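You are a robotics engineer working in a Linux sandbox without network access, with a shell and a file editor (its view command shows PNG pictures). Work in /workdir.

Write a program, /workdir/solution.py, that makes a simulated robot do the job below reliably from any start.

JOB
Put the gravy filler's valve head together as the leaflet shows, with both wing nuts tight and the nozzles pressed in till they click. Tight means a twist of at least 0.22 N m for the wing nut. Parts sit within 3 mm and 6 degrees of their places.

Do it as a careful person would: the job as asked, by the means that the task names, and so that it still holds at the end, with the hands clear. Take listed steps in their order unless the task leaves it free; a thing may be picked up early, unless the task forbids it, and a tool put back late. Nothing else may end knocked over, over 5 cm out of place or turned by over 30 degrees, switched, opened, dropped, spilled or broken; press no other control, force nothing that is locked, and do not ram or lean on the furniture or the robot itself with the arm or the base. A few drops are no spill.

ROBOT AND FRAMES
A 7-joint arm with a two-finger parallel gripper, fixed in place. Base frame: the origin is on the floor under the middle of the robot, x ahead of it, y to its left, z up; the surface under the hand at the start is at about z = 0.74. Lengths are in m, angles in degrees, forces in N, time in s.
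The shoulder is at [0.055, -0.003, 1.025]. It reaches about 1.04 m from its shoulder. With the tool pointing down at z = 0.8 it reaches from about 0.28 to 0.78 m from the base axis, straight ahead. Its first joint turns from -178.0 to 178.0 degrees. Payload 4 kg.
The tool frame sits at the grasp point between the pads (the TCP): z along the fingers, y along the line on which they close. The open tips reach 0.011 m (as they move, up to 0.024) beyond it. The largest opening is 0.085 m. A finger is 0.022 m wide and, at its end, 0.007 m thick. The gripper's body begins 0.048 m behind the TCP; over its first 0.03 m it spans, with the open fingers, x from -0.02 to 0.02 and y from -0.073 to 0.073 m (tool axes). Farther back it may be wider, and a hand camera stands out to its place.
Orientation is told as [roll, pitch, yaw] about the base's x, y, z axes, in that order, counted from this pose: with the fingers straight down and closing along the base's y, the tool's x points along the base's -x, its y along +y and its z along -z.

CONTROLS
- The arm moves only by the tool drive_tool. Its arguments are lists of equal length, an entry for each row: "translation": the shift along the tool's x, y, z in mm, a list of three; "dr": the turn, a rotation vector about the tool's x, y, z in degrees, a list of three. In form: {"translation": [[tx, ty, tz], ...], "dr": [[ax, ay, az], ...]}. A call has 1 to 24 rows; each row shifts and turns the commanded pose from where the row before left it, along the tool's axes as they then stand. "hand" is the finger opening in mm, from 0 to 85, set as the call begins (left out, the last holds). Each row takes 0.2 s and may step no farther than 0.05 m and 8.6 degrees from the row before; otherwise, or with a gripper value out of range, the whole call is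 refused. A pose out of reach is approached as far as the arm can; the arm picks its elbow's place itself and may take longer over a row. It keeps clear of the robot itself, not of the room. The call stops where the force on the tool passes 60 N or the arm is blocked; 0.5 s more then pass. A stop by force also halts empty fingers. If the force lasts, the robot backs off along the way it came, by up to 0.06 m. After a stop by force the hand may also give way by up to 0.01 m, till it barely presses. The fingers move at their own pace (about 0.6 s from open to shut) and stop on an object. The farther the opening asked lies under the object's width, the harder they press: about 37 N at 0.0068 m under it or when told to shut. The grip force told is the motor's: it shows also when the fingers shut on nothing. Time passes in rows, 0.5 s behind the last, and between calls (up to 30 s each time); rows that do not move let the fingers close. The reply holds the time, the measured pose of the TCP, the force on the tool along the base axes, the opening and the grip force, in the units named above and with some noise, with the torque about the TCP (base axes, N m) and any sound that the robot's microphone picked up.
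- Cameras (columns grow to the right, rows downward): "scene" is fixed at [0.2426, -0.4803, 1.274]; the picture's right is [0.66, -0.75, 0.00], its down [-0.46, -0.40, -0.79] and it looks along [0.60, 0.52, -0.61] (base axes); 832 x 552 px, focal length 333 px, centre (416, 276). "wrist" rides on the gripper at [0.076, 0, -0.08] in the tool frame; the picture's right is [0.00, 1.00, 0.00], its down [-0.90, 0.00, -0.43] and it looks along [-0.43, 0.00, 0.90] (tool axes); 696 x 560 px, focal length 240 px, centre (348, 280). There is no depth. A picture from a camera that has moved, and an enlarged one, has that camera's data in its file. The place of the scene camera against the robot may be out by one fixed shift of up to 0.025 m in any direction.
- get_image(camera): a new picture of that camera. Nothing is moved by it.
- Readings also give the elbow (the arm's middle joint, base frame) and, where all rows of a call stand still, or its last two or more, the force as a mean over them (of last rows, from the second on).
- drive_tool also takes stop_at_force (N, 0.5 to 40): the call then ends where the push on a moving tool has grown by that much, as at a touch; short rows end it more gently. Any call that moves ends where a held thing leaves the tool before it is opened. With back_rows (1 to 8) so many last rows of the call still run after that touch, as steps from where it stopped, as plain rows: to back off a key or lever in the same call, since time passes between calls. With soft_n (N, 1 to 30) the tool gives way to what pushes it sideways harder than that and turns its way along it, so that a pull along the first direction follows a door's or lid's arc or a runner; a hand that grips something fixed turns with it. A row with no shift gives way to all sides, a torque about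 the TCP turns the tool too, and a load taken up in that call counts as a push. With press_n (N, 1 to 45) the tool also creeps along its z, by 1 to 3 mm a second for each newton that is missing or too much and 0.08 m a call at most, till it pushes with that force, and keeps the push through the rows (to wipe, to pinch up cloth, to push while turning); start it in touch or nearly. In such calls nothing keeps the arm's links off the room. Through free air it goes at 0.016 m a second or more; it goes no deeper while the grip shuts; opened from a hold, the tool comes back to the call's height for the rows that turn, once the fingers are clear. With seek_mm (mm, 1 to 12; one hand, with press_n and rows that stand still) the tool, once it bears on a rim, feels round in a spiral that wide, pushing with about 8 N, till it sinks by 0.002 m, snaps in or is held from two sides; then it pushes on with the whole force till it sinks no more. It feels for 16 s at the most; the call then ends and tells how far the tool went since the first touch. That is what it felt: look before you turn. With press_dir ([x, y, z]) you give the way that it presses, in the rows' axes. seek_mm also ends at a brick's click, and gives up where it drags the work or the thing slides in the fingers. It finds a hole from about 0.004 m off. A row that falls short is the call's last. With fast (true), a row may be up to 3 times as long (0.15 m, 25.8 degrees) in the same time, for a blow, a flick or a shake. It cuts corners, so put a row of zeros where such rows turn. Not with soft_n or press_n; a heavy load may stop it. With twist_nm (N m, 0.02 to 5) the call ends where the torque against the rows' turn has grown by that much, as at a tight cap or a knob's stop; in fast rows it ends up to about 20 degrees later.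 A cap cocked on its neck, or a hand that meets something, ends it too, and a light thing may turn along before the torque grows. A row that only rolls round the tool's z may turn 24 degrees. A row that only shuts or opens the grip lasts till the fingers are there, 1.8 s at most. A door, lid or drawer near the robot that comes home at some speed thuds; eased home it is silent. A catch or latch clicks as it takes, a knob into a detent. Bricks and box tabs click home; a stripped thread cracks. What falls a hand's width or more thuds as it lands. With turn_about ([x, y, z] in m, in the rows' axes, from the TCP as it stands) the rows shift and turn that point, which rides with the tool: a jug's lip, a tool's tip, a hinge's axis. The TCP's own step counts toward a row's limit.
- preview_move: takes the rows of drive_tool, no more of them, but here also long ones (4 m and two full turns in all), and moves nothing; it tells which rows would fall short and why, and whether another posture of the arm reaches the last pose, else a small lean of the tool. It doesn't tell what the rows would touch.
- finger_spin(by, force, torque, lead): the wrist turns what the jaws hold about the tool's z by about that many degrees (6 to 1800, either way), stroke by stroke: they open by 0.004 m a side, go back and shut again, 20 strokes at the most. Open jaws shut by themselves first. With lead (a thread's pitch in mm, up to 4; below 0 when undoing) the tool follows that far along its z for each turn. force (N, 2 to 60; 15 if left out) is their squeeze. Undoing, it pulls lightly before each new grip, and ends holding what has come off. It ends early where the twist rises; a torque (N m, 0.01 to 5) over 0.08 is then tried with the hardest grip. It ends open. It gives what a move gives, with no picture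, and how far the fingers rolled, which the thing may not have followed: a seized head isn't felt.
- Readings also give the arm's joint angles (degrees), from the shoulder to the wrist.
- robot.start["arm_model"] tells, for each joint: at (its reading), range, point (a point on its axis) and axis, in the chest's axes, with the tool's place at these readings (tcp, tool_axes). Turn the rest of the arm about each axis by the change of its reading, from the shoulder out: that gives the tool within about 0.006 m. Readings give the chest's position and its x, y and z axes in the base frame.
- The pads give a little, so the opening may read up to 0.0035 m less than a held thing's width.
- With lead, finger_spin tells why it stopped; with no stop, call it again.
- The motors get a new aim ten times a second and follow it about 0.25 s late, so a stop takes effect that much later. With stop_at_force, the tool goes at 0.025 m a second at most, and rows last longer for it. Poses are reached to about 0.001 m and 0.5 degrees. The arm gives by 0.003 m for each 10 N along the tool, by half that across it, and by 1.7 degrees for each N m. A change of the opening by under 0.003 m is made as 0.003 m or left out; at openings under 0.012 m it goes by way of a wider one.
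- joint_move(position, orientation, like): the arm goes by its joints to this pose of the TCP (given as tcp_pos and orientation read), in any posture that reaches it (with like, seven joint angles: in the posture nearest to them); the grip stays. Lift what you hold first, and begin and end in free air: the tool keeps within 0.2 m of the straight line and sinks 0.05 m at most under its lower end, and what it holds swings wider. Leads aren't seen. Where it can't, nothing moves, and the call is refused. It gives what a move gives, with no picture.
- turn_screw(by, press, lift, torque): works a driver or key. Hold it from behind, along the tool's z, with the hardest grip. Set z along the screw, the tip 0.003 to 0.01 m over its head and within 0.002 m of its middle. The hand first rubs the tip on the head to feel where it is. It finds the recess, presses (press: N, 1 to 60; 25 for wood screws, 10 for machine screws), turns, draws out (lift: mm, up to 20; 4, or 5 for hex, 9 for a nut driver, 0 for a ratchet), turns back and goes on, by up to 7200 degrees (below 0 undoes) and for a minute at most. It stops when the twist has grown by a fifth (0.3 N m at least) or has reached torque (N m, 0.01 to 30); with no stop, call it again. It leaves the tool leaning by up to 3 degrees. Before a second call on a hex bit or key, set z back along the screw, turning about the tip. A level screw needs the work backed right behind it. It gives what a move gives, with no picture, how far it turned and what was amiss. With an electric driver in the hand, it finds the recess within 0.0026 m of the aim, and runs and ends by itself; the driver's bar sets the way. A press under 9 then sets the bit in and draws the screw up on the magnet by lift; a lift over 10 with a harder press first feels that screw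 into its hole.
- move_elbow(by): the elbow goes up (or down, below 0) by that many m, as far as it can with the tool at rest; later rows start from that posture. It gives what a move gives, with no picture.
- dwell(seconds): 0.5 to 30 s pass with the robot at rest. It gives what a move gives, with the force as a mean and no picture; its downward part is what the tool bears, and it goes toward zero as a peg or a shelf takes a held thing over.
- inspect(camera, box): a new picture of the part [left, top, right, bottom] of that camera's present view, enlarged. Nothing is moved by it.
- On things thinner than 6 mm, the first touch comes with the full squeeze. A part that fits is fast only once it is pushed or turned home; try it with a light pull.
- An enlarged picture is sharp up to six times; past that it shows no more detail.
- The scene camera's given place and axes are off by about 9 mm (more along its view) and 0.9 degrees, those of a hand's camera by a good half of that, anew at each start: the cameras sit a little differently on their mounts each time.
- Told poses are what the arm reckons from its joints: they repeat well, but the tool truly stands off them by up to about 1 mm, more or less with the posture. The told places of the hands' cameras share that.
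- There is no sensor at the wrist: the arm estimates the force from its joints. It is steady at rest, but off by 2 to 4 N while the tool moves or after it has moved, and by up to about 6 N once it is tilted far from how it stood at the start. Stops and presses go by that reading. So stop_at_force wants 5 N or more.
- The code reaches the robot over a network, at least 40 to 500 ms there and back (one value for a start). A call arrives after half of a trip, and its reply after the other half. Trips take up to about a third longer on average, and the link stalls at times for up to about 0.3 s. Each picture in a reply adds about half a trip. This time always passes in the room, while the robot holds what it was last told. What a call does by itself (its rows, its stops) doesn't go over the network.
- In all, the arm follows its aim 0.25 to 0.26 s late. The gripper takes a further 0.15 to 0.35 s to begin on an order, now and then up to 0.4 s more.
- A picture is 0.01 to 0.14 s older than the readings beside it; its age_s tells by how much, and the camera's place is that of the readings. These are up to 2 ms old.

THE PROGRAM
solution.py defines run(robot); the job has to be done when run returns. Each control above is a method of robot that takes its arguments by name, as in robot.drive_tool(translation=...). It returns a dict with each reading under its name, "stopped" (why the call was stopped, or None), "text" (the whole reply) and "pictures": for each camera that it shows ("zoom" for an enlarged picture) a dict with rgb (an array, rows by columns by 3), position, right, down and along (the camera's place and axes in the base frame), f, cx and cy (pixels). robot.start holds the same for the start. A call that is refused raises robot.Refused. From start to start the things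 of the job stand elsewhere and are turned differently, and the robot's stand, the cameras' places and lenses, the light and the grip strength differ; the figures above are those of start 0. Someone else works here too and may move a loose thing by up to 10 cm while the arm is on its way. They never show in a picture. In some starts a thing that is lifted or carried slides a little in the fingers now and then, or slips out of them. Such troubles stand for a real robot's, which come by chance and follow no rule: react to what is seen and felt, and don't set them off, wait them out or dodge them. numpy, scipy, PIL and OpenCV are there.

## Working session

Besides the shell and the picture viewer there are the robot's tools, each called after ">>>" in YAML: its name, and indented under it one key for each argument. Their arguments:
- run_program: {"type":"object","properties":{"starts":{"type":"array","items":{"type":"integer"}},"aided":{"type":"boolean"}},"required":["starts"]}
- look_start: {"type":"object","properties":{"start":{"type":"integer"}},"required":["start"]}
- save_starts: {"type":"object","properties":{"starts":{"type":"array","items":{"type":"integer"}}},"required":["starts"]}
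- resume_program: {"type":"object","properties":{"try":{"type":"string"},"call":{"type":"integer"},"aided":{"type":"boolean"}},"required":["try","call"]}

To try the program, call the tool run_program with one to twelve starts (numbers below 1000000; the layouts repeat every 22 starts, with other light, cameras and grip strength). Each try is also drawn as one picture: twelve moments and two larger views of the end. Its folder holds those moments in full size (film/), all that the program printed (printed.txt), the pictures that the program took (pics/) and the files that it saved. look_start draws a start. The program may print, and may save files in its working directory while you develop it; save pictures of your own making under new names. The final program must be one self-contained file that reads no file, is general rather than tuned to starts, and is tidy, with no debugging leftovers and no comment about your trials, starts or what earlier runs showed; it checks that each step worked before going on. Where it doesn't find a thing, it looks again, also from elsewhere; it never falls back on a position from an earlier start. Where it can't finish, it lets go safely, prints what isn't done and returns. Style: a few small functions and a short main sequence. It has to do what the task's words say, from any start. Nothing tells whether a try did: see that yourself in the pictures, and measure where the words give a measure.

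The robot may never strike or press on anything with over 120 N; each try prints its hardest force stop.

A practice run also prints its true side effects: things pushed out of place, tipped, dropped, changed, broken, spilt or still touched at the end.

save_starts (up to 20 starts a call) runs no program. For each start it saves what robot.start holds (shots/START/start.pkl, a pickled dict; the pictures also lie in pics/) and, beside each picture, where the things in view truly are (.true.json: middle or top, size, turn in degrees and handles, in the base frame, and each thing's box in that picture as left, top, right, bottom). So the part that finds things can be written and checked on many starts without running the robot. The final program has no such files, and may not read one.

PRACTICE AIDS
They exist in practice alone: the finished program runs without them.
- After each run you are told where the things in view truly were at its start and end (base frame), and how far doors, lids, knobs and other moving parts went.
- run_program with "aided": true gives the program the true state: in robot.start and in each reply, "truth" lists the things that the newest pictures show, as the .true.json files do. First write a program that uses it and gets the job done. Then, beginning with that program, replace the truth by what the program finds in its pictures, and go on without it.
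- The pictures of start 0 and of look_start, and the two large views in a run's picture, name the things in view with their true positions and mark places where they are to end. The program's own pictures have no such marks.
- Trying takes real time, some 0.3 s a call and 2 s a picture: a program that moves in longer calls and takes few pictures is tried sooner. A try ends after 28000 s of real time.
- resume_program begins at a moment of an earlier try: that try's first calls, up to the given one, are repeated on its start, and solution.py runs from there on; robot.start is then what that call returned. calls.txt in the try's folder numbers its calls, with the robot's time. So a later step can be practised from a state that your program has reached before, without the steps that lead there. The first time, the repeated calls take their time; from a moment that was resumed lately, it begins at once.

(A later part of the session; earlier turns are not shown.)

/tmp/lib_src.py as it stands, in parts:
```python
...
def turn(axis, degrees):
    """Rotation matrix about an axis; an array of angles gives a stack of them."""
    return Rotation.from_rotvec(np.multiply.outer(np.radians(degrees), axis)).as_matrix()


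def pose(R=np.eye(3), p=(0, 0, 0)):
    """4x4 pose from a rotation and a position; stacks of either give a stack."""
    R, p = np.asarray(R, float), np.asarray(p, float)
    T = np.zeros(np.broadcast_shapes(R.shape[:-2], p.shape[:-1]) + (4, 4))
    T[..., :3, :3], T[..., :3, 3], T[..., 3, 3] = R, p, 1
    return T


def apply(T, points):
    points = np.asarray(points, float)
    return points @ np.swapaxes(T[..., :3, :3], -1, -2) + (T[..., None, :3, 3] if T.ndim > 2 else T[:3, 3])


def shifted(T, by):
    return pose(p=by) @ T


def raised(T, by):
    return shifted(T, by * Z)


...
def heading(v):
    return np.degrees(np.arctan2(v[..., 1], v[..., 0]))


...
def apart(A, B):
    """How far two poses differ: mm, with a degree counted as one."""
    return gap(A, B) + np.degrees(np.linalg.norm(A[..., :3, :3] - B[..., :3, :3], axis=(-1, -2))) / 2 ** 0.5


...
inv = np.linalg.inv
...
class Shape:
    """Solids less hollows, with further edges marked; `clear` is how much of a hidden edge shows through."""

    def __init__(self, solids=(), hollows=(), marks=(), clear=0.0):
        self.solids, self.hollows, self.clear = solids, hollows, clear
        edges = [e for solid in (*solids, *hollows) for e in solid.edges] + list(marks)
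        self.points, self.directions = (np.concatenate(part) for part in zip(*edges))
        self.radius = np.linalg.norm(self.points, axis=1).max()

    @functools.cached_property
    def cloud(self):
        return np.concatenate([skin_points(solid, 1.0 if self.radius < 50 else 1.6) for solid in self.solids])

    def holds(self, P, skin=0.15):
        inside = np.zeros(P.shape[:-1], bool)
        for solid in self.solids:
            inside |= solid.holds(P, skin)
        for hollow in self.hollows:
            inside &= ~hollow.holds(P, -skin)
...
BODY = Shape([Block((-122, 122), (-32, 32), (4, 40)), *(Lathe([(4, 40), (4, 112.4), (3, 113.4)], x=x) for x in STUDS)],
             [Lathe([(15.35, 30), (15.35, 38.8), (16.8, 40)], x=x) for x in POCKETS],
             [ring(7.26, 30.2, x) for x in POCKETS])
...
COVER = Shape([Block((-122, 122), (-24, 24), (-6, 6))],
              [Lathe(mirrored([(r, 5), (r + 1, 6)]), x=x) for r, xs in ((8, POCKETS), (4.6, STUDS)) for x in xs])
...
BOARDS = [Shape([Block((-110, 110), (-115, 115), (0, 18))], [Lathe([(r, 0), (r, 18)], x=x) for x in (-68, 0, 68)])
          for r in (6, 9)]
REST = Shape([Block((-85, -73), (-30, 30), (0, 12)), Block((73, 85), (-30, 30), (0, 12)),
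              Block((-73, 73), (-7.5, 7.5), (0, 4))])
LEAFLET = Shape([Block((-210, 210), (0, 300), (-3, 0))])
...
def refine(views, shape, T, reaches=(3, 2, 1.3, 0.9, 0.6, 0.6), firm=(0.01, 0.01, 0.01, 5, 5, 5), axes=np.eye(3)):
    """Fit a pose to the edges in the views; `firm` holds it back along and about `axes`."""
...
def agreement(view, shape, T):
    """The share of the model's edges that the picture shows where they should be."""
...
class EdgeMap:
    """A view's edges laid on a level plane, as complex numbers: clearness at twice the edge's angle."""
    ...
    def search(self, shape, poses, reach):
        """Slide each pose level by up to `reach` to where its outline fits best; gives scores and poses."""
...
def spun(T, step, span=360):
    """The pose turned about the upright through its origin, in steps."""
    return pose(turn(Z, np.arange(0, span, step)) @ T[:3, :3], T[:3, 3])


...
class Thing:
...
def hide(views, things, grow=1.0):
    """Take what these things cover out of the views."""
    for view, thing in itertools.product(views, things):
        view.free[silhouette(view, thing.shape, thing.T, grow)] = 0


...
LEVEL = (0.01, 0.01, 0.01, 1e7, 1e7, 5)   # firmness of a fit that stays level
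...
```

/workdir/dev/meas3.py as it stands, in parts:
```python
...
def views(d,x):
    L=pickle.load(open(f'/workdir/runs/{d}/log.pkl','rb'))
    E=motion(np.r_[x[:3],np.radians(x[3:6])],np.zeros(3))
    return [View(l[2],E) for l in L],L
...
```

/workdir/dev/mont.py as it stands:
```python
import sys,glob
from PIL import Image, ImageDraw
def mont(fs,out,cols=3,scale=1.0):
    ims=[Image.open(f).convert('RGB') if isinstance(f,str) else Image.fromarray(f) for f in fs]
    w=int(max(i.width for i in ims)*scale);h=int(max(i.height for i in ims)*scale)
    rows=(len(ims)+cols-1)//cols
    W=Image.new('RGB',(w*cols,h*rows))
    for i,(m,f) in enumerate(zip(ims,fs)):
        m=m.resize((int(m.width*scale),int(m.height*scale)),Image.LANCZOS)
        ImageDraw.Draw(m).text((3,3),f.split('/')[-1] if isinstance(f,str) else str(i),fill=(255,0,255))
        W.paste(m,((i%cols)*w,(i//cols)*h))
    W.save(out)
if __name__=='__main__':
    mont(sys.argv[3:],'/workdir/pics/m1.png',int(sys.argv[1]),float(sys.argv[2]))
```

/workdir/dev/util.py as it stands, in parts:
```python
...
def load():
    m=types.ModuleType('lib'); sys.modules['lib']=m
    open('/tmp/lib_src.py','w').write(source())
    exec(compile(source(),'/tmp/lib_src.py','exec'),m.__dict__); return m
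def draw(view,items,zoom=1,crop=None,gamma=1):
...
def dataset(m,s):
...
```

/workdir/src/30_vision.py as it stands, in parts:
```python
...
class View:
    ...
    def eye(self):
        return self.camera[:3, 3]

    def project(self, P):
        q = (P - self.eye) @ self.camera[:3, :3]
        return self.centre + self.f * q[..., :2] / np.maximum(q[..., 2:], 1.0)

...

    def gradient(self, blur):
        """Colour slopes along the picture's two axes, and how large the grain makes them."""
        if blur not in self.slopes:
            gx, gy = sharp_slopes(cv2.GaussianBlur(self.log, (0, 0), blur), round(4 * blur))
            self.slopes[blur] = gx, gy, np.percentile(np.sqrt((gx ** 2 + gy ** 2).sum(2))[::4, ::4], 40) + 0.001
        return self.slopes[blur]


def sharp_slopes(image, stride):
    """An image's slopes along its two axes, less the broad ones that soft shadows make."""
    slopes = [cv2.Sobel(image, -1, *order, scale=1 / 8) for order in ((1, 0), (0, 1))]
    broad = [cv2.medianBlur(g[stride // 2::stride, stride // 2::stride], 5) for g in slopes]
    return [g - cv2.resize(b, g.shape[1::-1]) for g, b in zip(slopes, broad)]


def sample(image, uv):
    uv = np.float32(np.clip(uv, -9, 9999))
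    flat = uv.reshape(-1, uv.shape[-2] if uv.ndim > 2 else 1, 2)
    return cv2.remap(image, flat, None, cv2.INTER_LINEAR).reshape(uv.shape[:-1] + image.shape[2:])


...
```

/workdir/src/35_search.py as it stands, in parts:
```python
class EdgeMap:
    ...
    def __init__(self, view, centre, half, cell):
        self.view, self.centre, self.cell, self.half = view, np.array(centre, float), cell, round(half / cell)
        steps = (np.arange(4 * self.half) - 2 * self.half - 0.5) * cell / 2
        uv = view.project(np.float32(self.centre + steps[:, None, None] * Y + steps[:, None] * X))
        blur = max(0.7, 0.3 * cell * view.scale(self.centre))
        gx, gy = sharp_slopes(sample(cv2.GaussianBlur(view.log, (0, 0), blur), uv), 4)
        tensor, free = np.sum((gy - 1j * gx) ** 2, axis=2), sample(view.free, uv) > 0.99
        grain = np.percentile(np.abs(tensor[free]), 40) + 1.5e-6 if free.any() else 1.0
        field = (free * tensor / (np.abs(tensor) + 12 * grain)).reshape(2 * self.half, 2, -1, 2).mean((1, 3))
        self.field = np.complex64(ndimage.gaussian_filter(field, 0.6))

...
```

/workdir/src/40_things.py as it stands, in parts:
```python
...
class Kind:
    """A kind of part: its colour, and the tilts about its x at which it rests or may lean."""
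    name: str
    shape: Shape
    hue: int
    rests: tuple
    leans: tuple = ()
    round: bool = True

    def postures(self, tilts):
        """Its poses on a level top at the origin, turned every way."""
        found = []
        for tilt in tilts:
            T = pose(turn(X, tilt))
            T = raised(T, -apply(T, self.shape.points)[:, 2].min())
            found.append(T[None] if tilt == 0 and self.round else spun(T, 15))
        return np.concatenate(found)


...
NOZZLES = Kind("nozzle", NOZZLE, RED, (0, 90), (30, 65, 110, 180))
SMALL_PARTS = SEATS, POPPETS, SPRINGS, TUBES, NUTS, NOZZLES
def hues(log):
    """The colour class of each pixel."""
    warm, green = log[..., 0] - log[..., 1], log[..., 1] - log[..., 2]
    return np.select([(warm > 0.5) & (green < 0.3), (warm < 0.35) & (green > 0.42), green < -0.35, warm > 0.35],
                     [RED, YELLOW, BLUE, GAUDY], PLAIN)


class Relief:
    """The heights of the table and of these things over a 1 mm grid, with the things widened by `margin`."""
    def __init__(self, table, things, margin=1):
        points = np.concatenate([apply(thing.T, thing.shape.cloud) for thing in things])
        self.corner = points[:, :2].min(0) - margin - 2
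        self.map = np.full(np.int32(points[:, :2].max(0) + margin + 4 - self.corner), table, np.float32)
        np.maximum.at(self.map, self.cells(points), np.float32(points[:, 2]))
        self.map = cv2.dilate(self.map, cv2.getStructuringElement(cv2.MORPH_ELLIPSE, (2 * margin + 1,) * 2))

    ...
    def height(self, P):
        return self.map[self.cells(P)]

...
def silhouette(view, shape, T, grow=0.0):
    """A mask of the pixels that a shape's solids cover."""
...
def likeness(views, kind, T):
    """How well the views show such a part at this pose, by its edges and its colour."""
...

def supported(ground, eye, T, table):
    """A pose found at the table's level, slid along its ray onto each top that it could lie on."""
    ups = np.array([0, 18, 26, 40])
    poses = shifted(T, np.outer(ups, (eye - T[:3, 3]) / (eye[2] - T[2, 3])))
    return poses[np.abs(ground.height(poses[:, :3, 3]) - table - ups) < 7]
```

View /workdir/pics/m1.png

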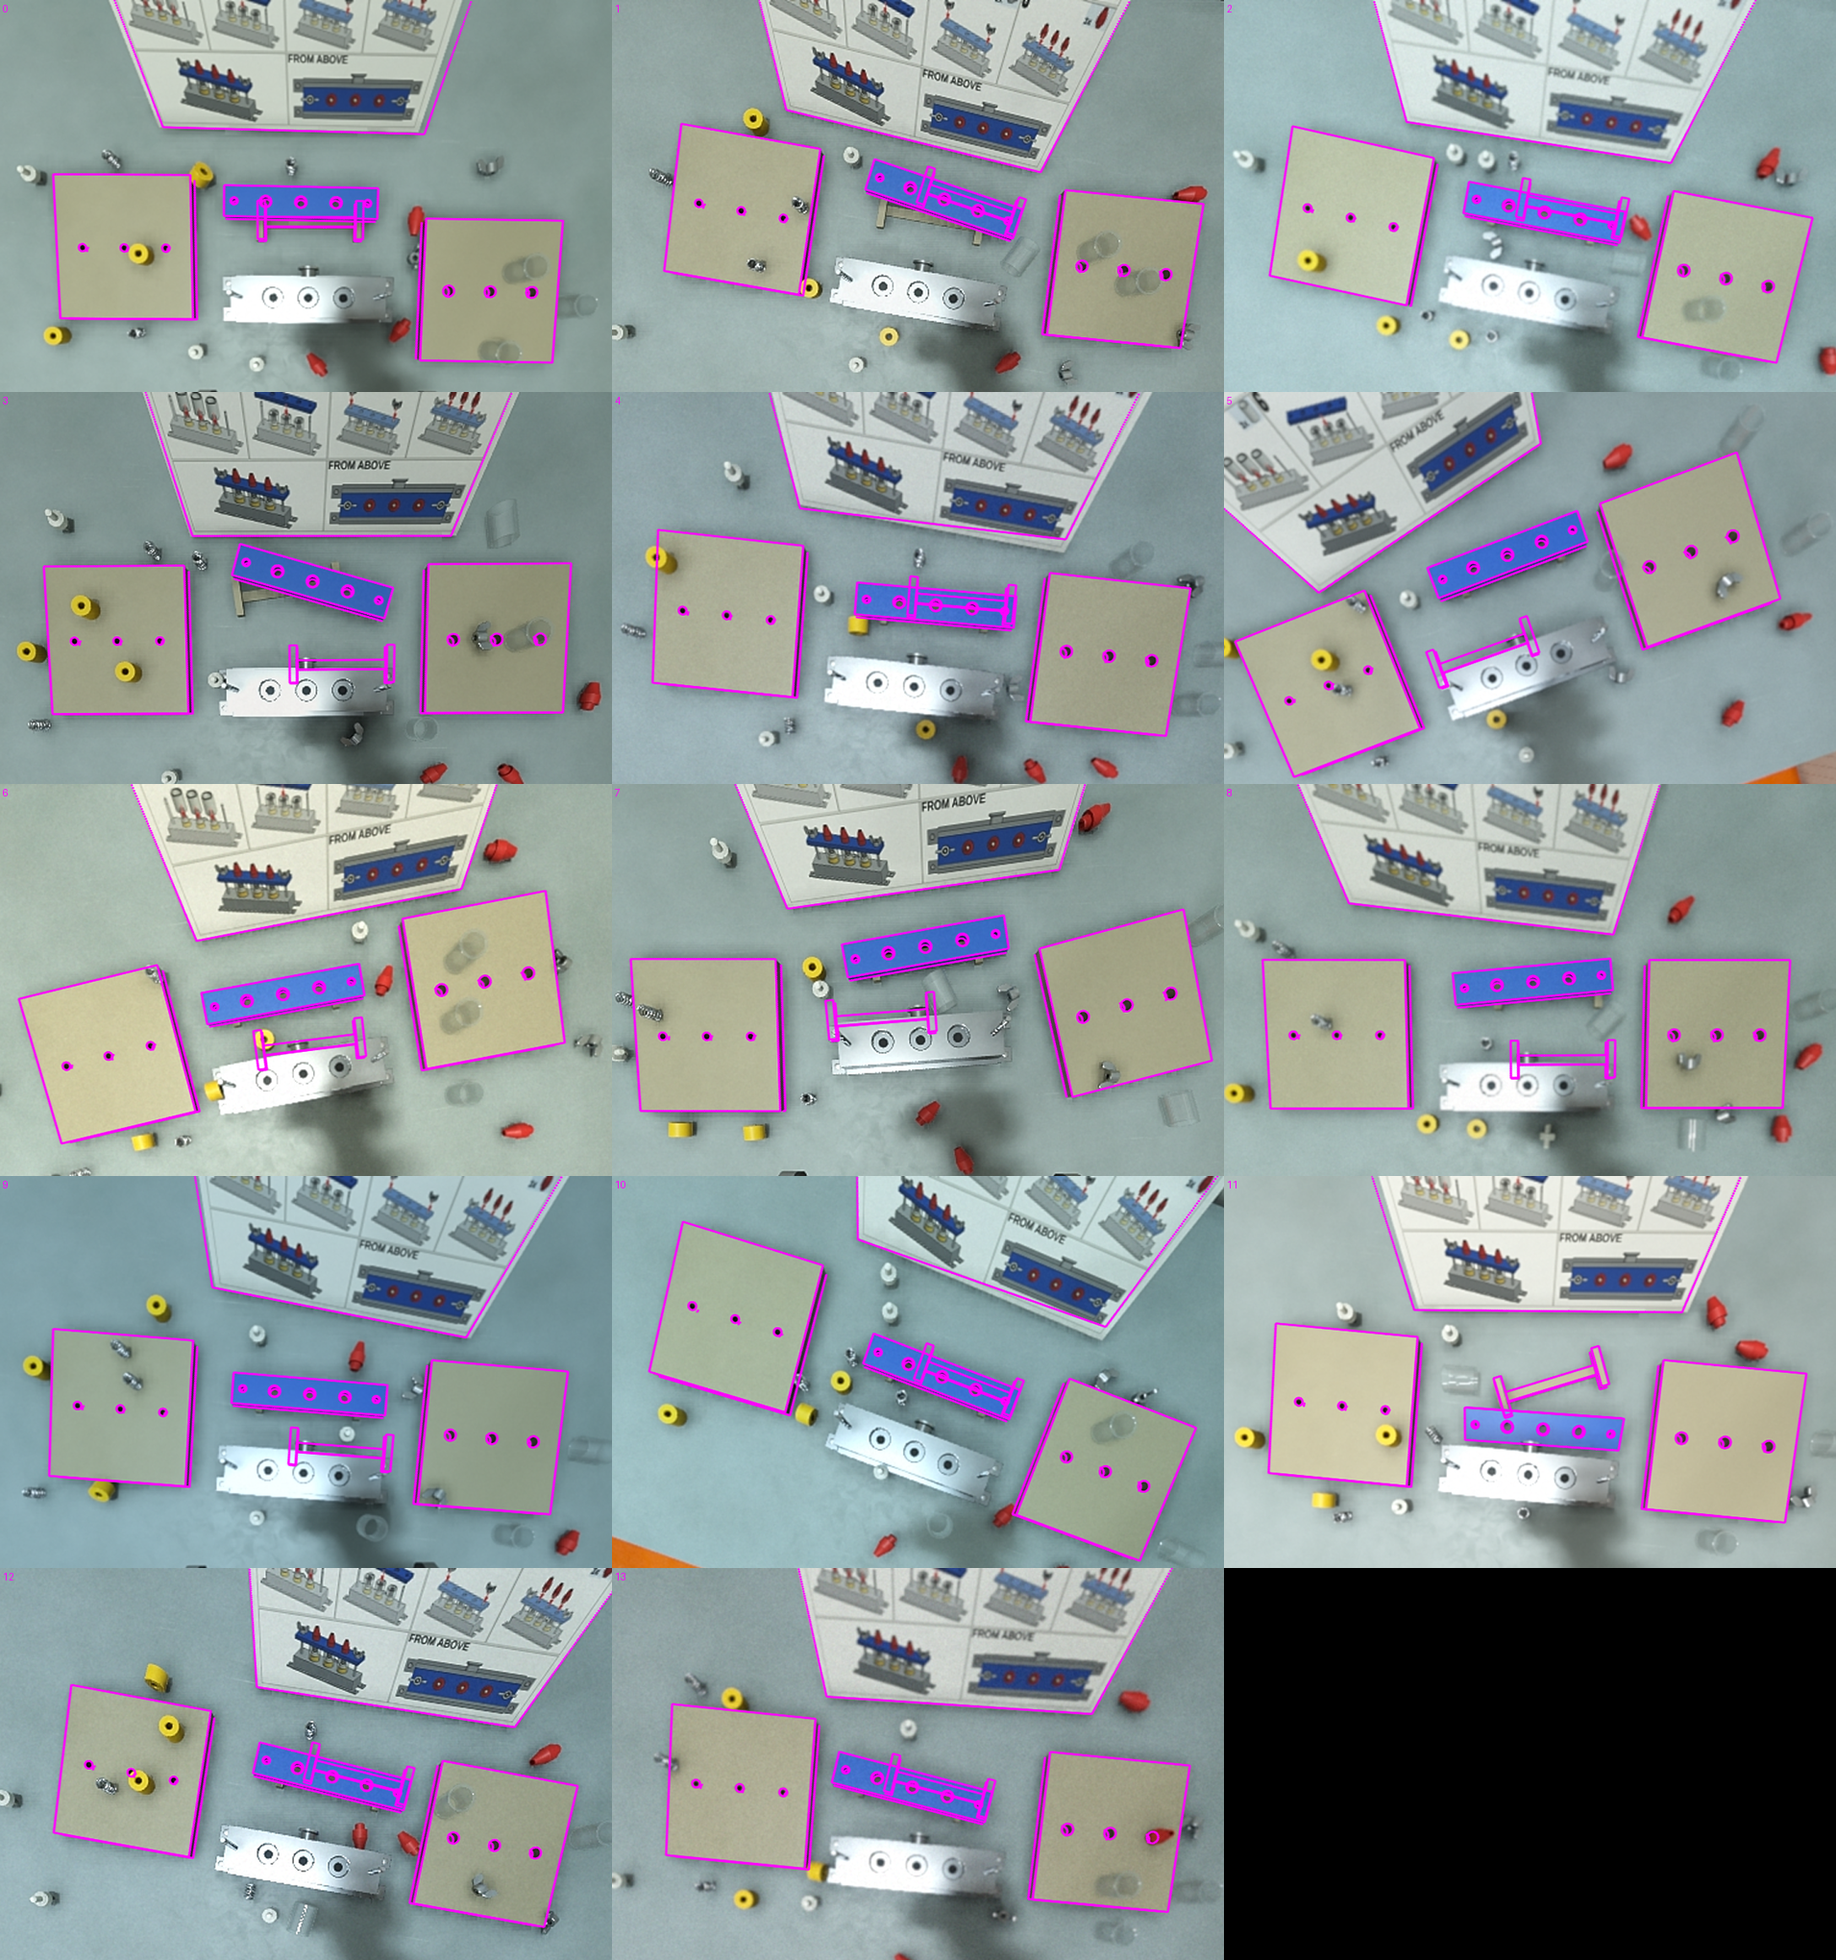

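```bash
cd /workdir && cat > dev/t_furn.py <<'E'
import sys; sys.path.insert(0,'/workdir/dev')
from util import *
m=load(); globals().update({k:v for k,v in m.__dict__.items() if not k.startswith('__')})
def best_fit(views,shape,poses,reach,cell,firm=LEVEL):
    scores,found=EdgeMap(views[0],poses[0,:3,3],reach+1.5*shape.radius,cell).search(shape,poses,reach)
    fits=[refine(views[:1],shape,T,(2*cell,cell,cell),firm) for T in found[np.argsort(-scores)[:6]]]
    T=max(fits,key=lambda T:agreement(views[0],shape,T))
    return scores.max(),refine(views,shape,T,(2,1.3,0.9),firm)
ims=[]
for s in (0,1,2,3,4,5,8,9,10,11,12,14,19,21):
    D=dataset(m,s); body=D['body']; t=time.time()
    if body[:3,1]@body[:3,3]<0: body=body@pose(turn(Z,180))
    v=D['view'](D['idx']('over')[0]); V=[D['view'](i) for i in D['idx']('survey')]
    out=[]; sc=[]
    hide(V+[v],[Thing(BODY,body)])
    def find(v,shape,T,span,reach,cell=2.5,firm=LEVEL):
        a,T=best_fit([v]+V,shape,body@spun(pose(turn(Z,-span)@T[:3,:3],T[:3,3]),1.5,2*span+1),reach,cell,firm)
        out.append((shape,T)); sc.append((round(float(a),2),round(agreement(v,shape,T),2),(inv(body)@T)[:3,3].round(1).tolist(),round(heading((inv(body)@T)[:3,0])))); return Thing(shape,T)
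    th=find(v,LEAFLET,pose(turn(X,60),(0,260,5)),25,130,2.5,(0.01,0.01,1e3,1e7,1e7,5)); hide(V+[v],[th])
    th=find(v,COVER,pose(p=(0,140,18)),40,100,2.5,(0.01,0.01,0.01,5,5,5)); hide(V+[v],[th],2.5)
    w=D['view'](D['idx']('cal')[0]); hide([w],[Thing(BODY,body),th],2); V=[]
    w.log-=w.log.mean(2,keepdims=True)
    find(w,REST,pose(p=(0,130,0)),30,50,1.5,(0.01,0.01,1e3,1e7,1e7,5))
    print(s,sc,round(time.time()-t,1))
    ims.append(draw(v,out,1.5)[:330,300:750]); ims.append(draw(w,out[2:],1)[:330,120:570])
mont(ims,'pics/m1.png',4,0.85)
E
python3 dev/t_furn.py
```

```text
0 [(0.32, 0.74, [-40.3, 272.1, 5.0], -1), (0.85, 0.86, [-13.0, 151.1, 17.9], -1), (0.44, 0.33, [-1.1, 124.5, 0.0], 1)] 1.2
1 [(0.26, 0.71, [-56.5, 239.4, 5.0], -3), (0.79, 0.84, [14.4, 150.2, 17.6], -8), (0.34, 0.56, [-0.9, 125.5, 0.0], 0)] 1.0
2 [(0.3, 0.92, [-28.1, 234.3, 5.0], 2), (0.78, 0.78, [0.5, 124.5, 16.5], 0), (0.04, 0.05, [-48.0, 82.8, 0.0], -24)] 1.1
3 [(0.31, 0.91, [26.8, 245.2, 5.0], 0), (0.82, 0.86, [9.9, 167.3, 18.4], -16), (0.11, 0.61, [-30.5, 161.5, -0.0], 7)] 1.1
4 [(0.31, 0.93, [2.7, 247.9, 5.0], -4), (0.77, 0.8, [20.0, 126.2, 17.9], 1), (0.08, 0.24, [-13.2, 110.8, -0.0], 2)] 1.1
5 [(0.28, 0.95, [-67.0, 271.5, 5.0], 13), (0.82, 0.73, [29.7, 169.0, 17.6], 0), (0.04, 0.08, [9.4, 171.4, 0.0], 23)] 1.1
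8 [(0.25, 0.75, [90.2, 236.8, 5.0], 0), (0.77, 0.82, [-8.6, 124.3, 18.0], 0), (0.07, 0.12, [1.5, 91.1, -0.0], 31)] 1.1
9 [(0.36, 0.94, [20.8, 231.2, 5.0], 3), (0.79, 0.79, [17.0, 137.4, 17.6], 6), (0.04, 0.06, [-29.3, 94.7, -0.0], 19)] 1.1
10 [(0.26, 0.69, [-78.8, 264.4, 5.0], -6), (0.81, 0.81, [8.8, 159.3, 17.5], 5), (0.08, 0.31, [34.5, 152.3, 0.0], -1)] 1.1
11 [(0.31, 0.87, [45.9, 264.0, 5.0], -6), (0.82, 0.82, [-0.3, 125.1, 17.6], 0), (0.05, 0.1, [15.2, 109.8, 0.0], -17)] 1.0
12 [(0.32, 0.88, [9.8, 280.1, 5.0], -1), (0.79, 0.8, [0.1, 125.1, 17.3], 0), (0.04, 0.07, [12.9, 92.8, -0.0], 8)] 1.0
14 [(0.33, 0.91, [14.1, 259.9, 5.0], 5), (0.72, 0.84, [16.1, 75.0, 13.1], 1), (0.31, 0.54, [20.4, 148.8, 0.0], 22)] 1.0
19 [(0.24, 0.64, [98.2, 267.2, 5.0], 2), (0.77, 0.82, [21.4, 137.5, 18.5], -3), (0.05, 0.06, [18.6, 102.3, 0.0], -12)] 1.0
21 [(0.27, 0.61, [49.8, 258.8, 5.0], 2), (0.76, 0.75, [-18.3, 119.8, 17.5], -9), (0.04, 0.05, [-6.9, 99.7, -0.0], -12)] 1.0
```

View /workdir/pics/m1.png

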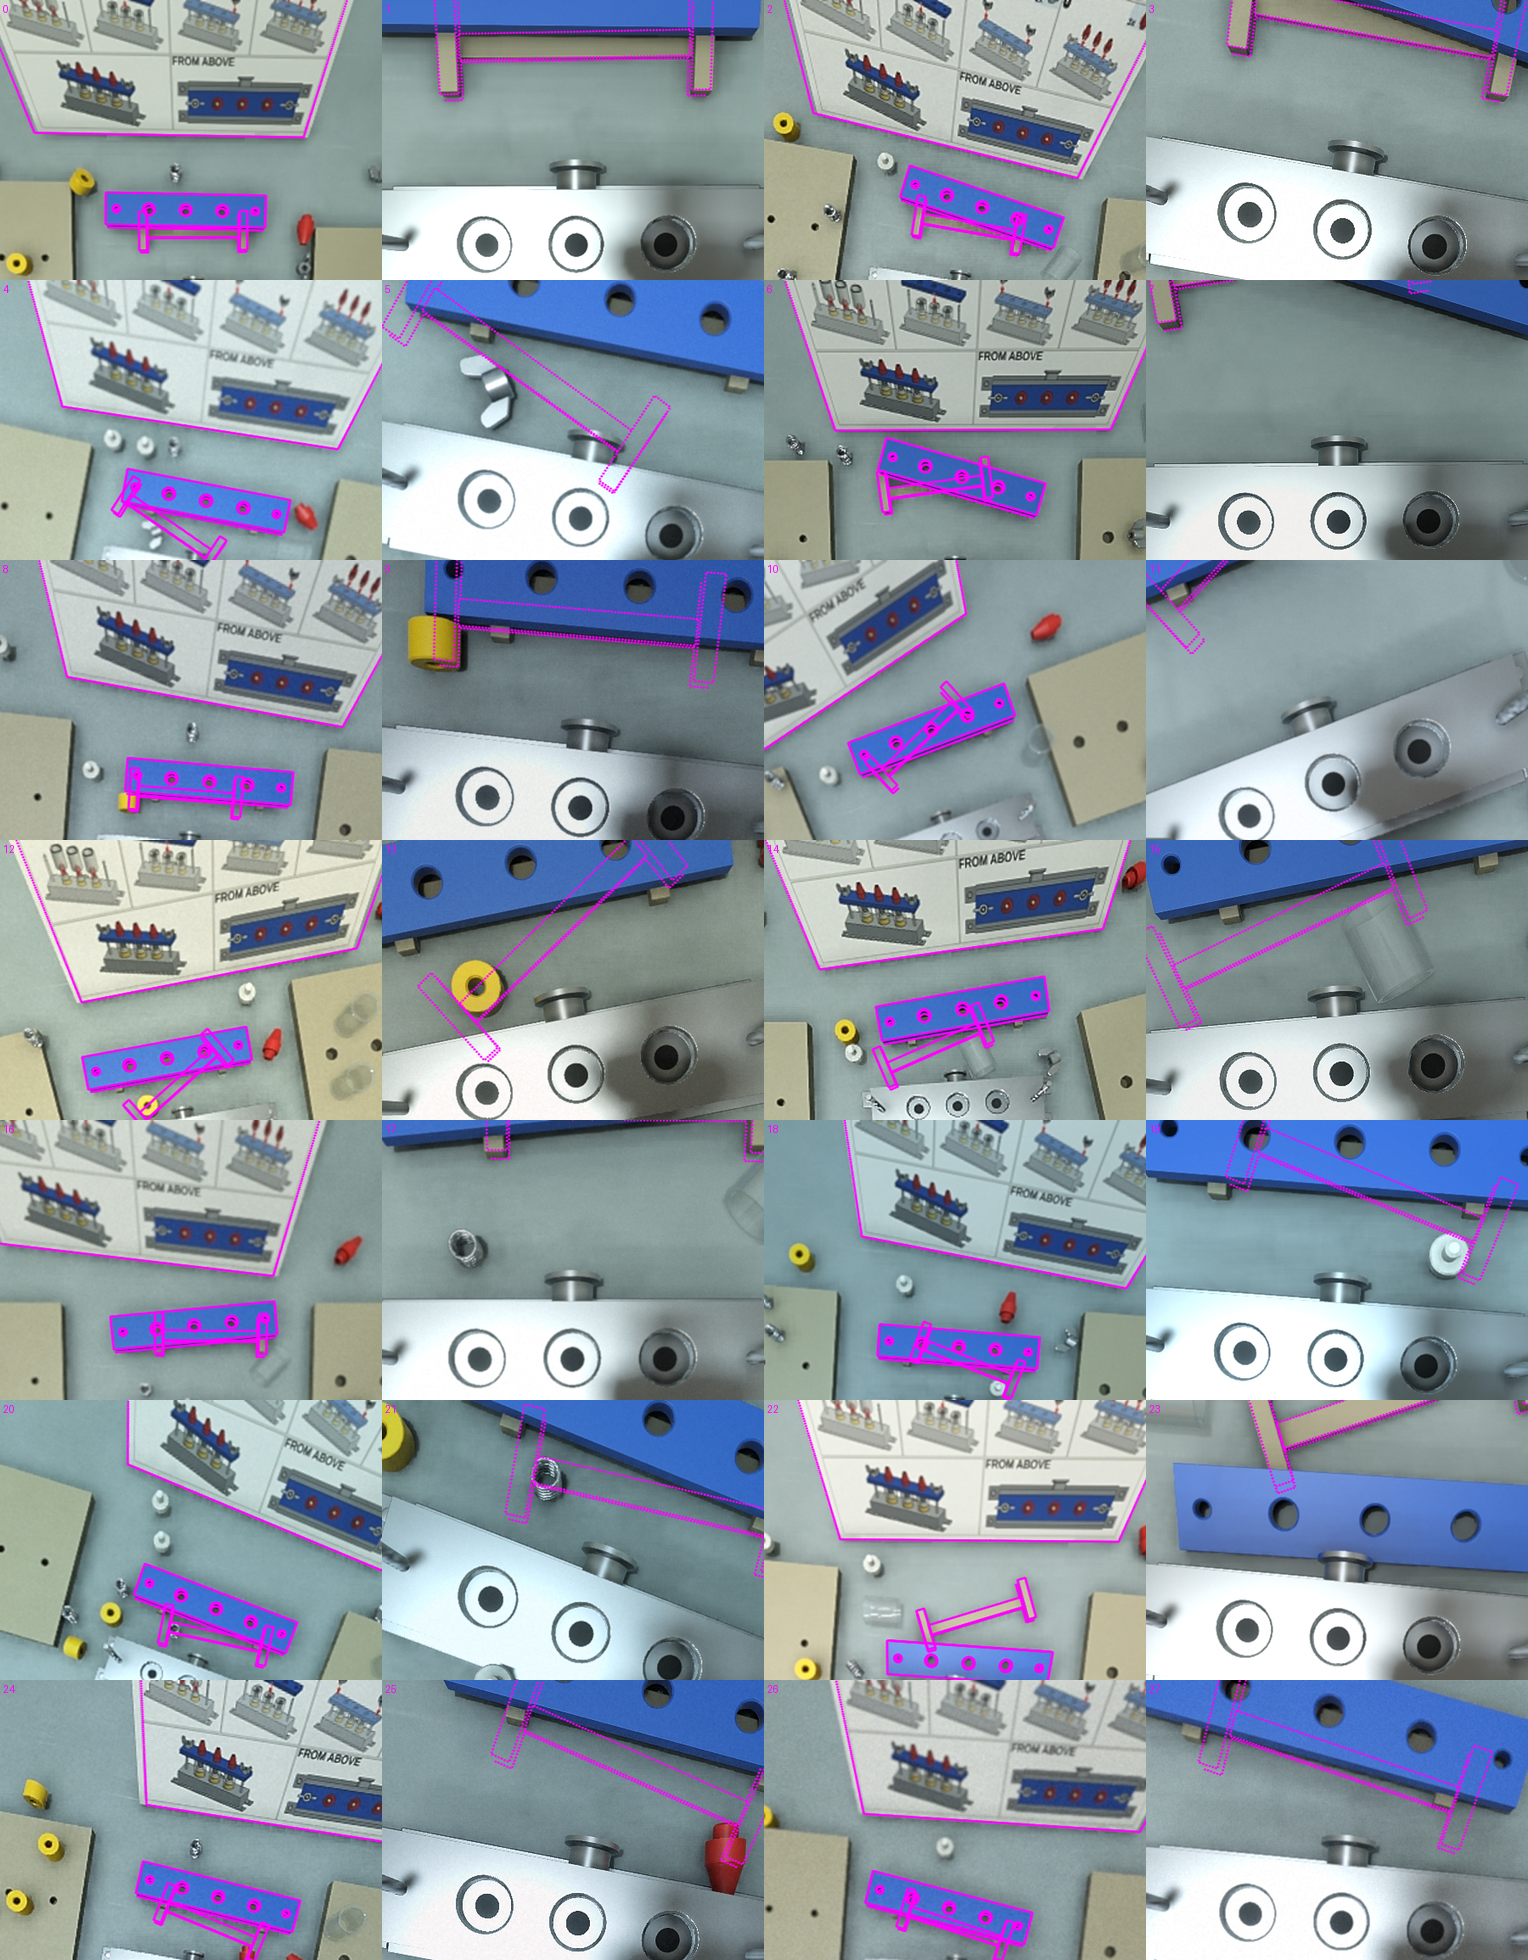

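```bash
cd /workdir && python3 - <<'E'
s=open('src/40_things.py').read()
a=s.index('def supported(')
s=s[:a]+'''def supported(ground, eye, T):
    """A pose found at the table's level, slid along its ray onto each top that it could lie on."""
    ups = np.array([0, 18, 26, 40])
    poses = shifted(T, np.outer(ups, (eye - T[:3, 3]) / (eye[2] - T[2, 3])))
    return poses[np.abs(ground.height(poses[:, :3, 3]) - ground.table - ups) < 7]


def guesses(view, ground, spots, leaning):
    """Likely kinds and poses of parts around these spots, from one view."""
    for spot in spots:
        spot = np.r_[spot[:2], ground.table]
        edges = EdgeMap(view, spot + 15 * Z, 80, 1.25)
        if np.sum(np.abs(edges.field[32:-32, 32:-32]) > 0.3) < 40:
            continue
        colours = np.bincount(hues(edges.flat[64:-64:2, 64:-64:2]).ravel(), minlength=5)
        for kind in SMALL_PARTS:
            if colours[kind.hue] > 80:
                poses = kind.postures(kind.rests + kind.leans * leaning)
                scores, found = edges.search(kind.shape, shifted(poses, spot), 30)
                for i in np.argsort(-scores)[:2 + leaning]:
                    if scores[i] > kind.least:
                        yield from ((kind, T) for T in supported(ground, view.eye, found[i]))


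def scan(views, ground, spots):
    """The parts that the views show around these spots. With one view, they are taken to rest as usual."""
    stereo = len(views) > 1
    firm = (0.01, 0.01, 0.05, 5, 5, 5) if stereo else (0.01, 0.01, 30, 300, 300, 5)
    found, parts = [], []
    for view in views:
        for kind, T in guesses(view, ground, spots, stereo):
            if all(other.kind is not kind or apart(T, other.T) > 5 for other in found):
                T = refine(views, kind.shape, T, firm=firm)
                found.append(Thing(kind.shape, T, kind, likeness(views, kind, T)))
    taken = np.zeros(views[0].free.shape, bool)
    for part in sorted(found, key=lambda part: -part.score):
        covers = silhouette(views[0], part.shape, part.T)
        if part.score > 0.2 and np.sum(covers & taken) < 0.35 * covers.sum():
            taken |= covers
            parts.append(part)
    return parts
'''
s=s.replace("    round: bool = True\n","    round: bool = True\n    least: float = 0.15\n")
s=s.replace("    def postures(self","    @functools.cache\n    def postures(self")
s=s.replace("        points = np.concatenate([apply(thing.T, thing.shape.cloud) for thing in things])\n","        points = np.concatenate([apply(thing.T, thing.shape.cloud) for thing in things])\n        self.table = table\n")
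open('src/40_things.py','w').write(s)
s=open('src/35_search.py').read()
s=s.replace("        gx, gy = sharp_slopes(sample(cv2.GaussianBlur(view.log, (0, 0), blur), uv), 4)\n","        self.flat = sample(view.soft(round(blur, 1)), uv)\n        gx, gy = sharp_slopes(self.flat, 4)\n")
open('src/35_search.py','w').write(s)
s=open('src/30_vision.py').read()
s=s.replace("""    def gradient(self""","""    def soft(self, blur):
        return cv2.GaussianBlur(self.log, (0, 0), blur)

    def gradient(self""").replace("sharp_slopes(cv2.GaussianBlur(self.log, (0, 0), blur), round","sharp_slopes(self.soft(blur), round")
open('src/30_vision.py','w').write(s)
E
cat > dev/mkfurn.py <<'E'
import sys; sys.path.insert(0,'/workdir/dev')
from util import *
m=load(); globals().update({k:v for k,v in m.__dict__.items() if not k.startswith('__')})
def best_fit(views,shape,poses,reach,cell,firm=LEVEL):
    scores,found=EdgeMap(views[0],poses[0,:3,3],reach+1.5*shape.radius,cell).search(shape,poses,reach)
    fits=[refine(views[:1],shape,T,(2*cell,cell,cell),firm) for T in found[np.argsort(-scores)[:6]]]
    T=max(fits,key=lambda T:agreement(views[0],shape,T))
    return scores.max(),refine(views,shape,T,(2,1.3,0.9),firm)
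F={}
for s in (0,1,2,3,4,5,8,9,10,11,12,14,19,21):
    D=dataset(m,s); body=D['body']
    if body[:3,1]@body[:3,3]<0: body=body@pose(turn(Z,180))
    v=D['view'](D['idx']('over')[0]); V=[D['view'](i) for i in D['idx']('survey')]
    hide(V+[v],[Thing(BODY,body)]); FL=(0.01,0.01,1e3,1e7,1e7,5)
    def find(v,shape,T,span,reach,cell=2.5,firm=FL):
        return best_fit([v]+V,shape,body@spun(pose(turn(Z,-span)@T[:3,:3],T[:3,3]),1.5,2*span+1),reach,cell,firm)
    f=dict(body=body)
    f['leaflet']=find(v,LEAFLET,pose(turn(X,60),(0,260,5)),25,130)[1]
    f['cover']=find(v,COVER,pose(p=(0,140,18)),40,100,2.5,(0.01,0.01,0.01,5,5,5))[1]
    f['b0']=find(v,BOARDS[0],pose(p=(-300,60,0)),30,90)[1]; f['b1']=find(v,BOARDS[1],pose(p=(300,60,0)),30,90)[1]
    w=D['view'](D['idx']('cal')[0]); hide([w],[Thing(BODY,body),Thing(COVER,f['cover'])],2); V=[]; w.log-=w.log.mean(2,keepdims=True)
    a,T=find(w,REST,pose(p=(0,130,0)),30,50,1.5); f['rest']=T if a>0.1 else raised(f['cover'],-18)
    F[s]=f
pickle.dump(F,open('dev/furn.pkl','wb'))
E
python3 dev/mkfurn.py
cat >> dev/util.py <<'E'
def furniture(m,s):
    f=pickle.load(open('/workdir/dev/furn.pkl','rb'))[s]; Th=m.Thing
    return [Th(m.BODY,f['body']),Th(m.LEAFLET,f['leaflet']),Th(m.COVER,f['cover']),Th(m.MOUNTING,f['body']),Th(m.BOARDS[0],f['b0']),Th(m.BOARDS[1],f['b1']),Th(m.REST,f['rest'])]
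E
cat > dev/t_scan.py <<'E'
import sys; sys.path.insert(0,'/workdir/dev')
from util import *
m=load(); globals().update({k:v for k,v in m.__dict__.items() if not k.startswith('__')})
ims=[]
for s in map(int,sys.argv[1:]):
    D=dataset(m,s); F=furniture(m,s); body=F[0].T; ground=Relief(body[2,3],F); t=time.time()
    V=[D['view'](i) for i in D['idx']('survey')]; hide(V,F[:3])
    spots=apply(body,[(u,v,15) for u in range(-540,541,60) for v in range(-240,361,60)])
    off=np.array([np.linalg.norm((v.project(spots)-[348,280])/[348,280],axis=1,ord=4) for v in V])
    found=[]
    for i,v in enumerate(V):
        for p in scan([v],ground,spots[(off.argmin(0)==i)&(off[i]<1)]): p.view=v; found.append(p)
    out=[]
    for p in sorted(found,key=lambda p:-p.score):
        if all(np.linalg.norm(p.p-o.p)>14 for o in out): out.append(p)
    print('start',s,round(time.time()-t),'s')
    for k in SMALL_PARTS:
        tr=[1000*np.array(x['centre']) for x in D['truth'] if x['name']==k.name]; row=[]; hit=0
        for p in [p for p in out if p.kind is k][:6]:
            d=min(np.linalg.norm(p.p-c) for c in tr); ok=d<8 or (k is NOZZLES and p.score>0.4); hit+=d<8
            row.append(f"{p.score:.2f}"+(f"({d:.0f})" if d<8 else '*'))
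            if not ok and p.score>0.33: ims.append(draw(p.view,[(p.shape,p.T,(255,0,255),f'{k.name[:6]} {p.score:.2f}')],2,(p.p,40,200)))
        print('  ',k.name.ljust(11),' '.join(row),'MISSING' if hit<len(tr) else '')
if ims: mont(ims[:54],'pics/m1.png',9,1)
E
python3 dev/t_scan.py 0 1 2 3
```

```text
start 0 15 s
   valve seat  0.69(1) 0.65(0) MISSING
   poppet      0.63(0) 0.56(1) 0.51(1) 0.37* 0.35* 0.24* 
   spring      0.78* 0.78* 0.72* 0.69* 0.66(1) 0.58(1) MISSING
   sight tube  0.79* 0.78* 0.71* 0.54(0) 0.54(0) 0.52(0) 
   wing nut    0.61(1) 0.55(1) 0.39* 0.34* 0.34* 0.30* 
   nozzle      0.69* 0.66(1) 0.41* 
start 1 13 s
   valve seat  0.77(0) 0.74(1) 0.65(1) 
   poppet      0.57(1) 0.56(1) 0.52(2) 0.25* 0.24* 0.24* 
   spring      0.77* 0.73* 0.71* 0.70* 0.63* 0.62(2) MISSING
   sight tube  0.79* 0.69* 0.64* 0.64(1) 0.50* 0.47* MISSING
   wing nut    0.64(1) 0.64(1) 0.48* 0.28* 0.27* 0.24* 
   nozzle      0.73* 0.71(1) 0.65* 
start 2 12 s
   valve seat  0.70(1) 0.69(1) 0.67(2) 
   poppet      0.55(2) 0.52(1) 0.50(1) 0.30* 0.26* 
   spring      0.96* 0.92* 0.80* 0.69* 0.68(2) 0.65(2) MISSING
   sight tube  0.78* 0.51* 0.50* 0.45* 0.44* 0.43* MISSING
   wing nut    0.60(1) 0.52* 0.43(5) 0.42* 0.32* 0.31* 
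   nozzle      0.62* 0.60(1) 0.57* 
start 3 14 s
   valve seat  0.75(1) 0.73(1) 0.67(1) 
   poppet      0.64(0) 0.62(0) 0.58(4) 0.34* 0.27* 0.25* 
   spring      0.88* 0.76* 0.71(1) 0.64(1) 0.61(1) 0.56* 
   sight tube  0.82* 0.78* 0.76* 0.58(1) 0.49* 0.47* MISSING
   wing nut    0.57(1) 0.42* 0.38(4) 0.36* 0.35* 0.33* 
   nozzle      0.71* 0.69(1) 0.22* 
```

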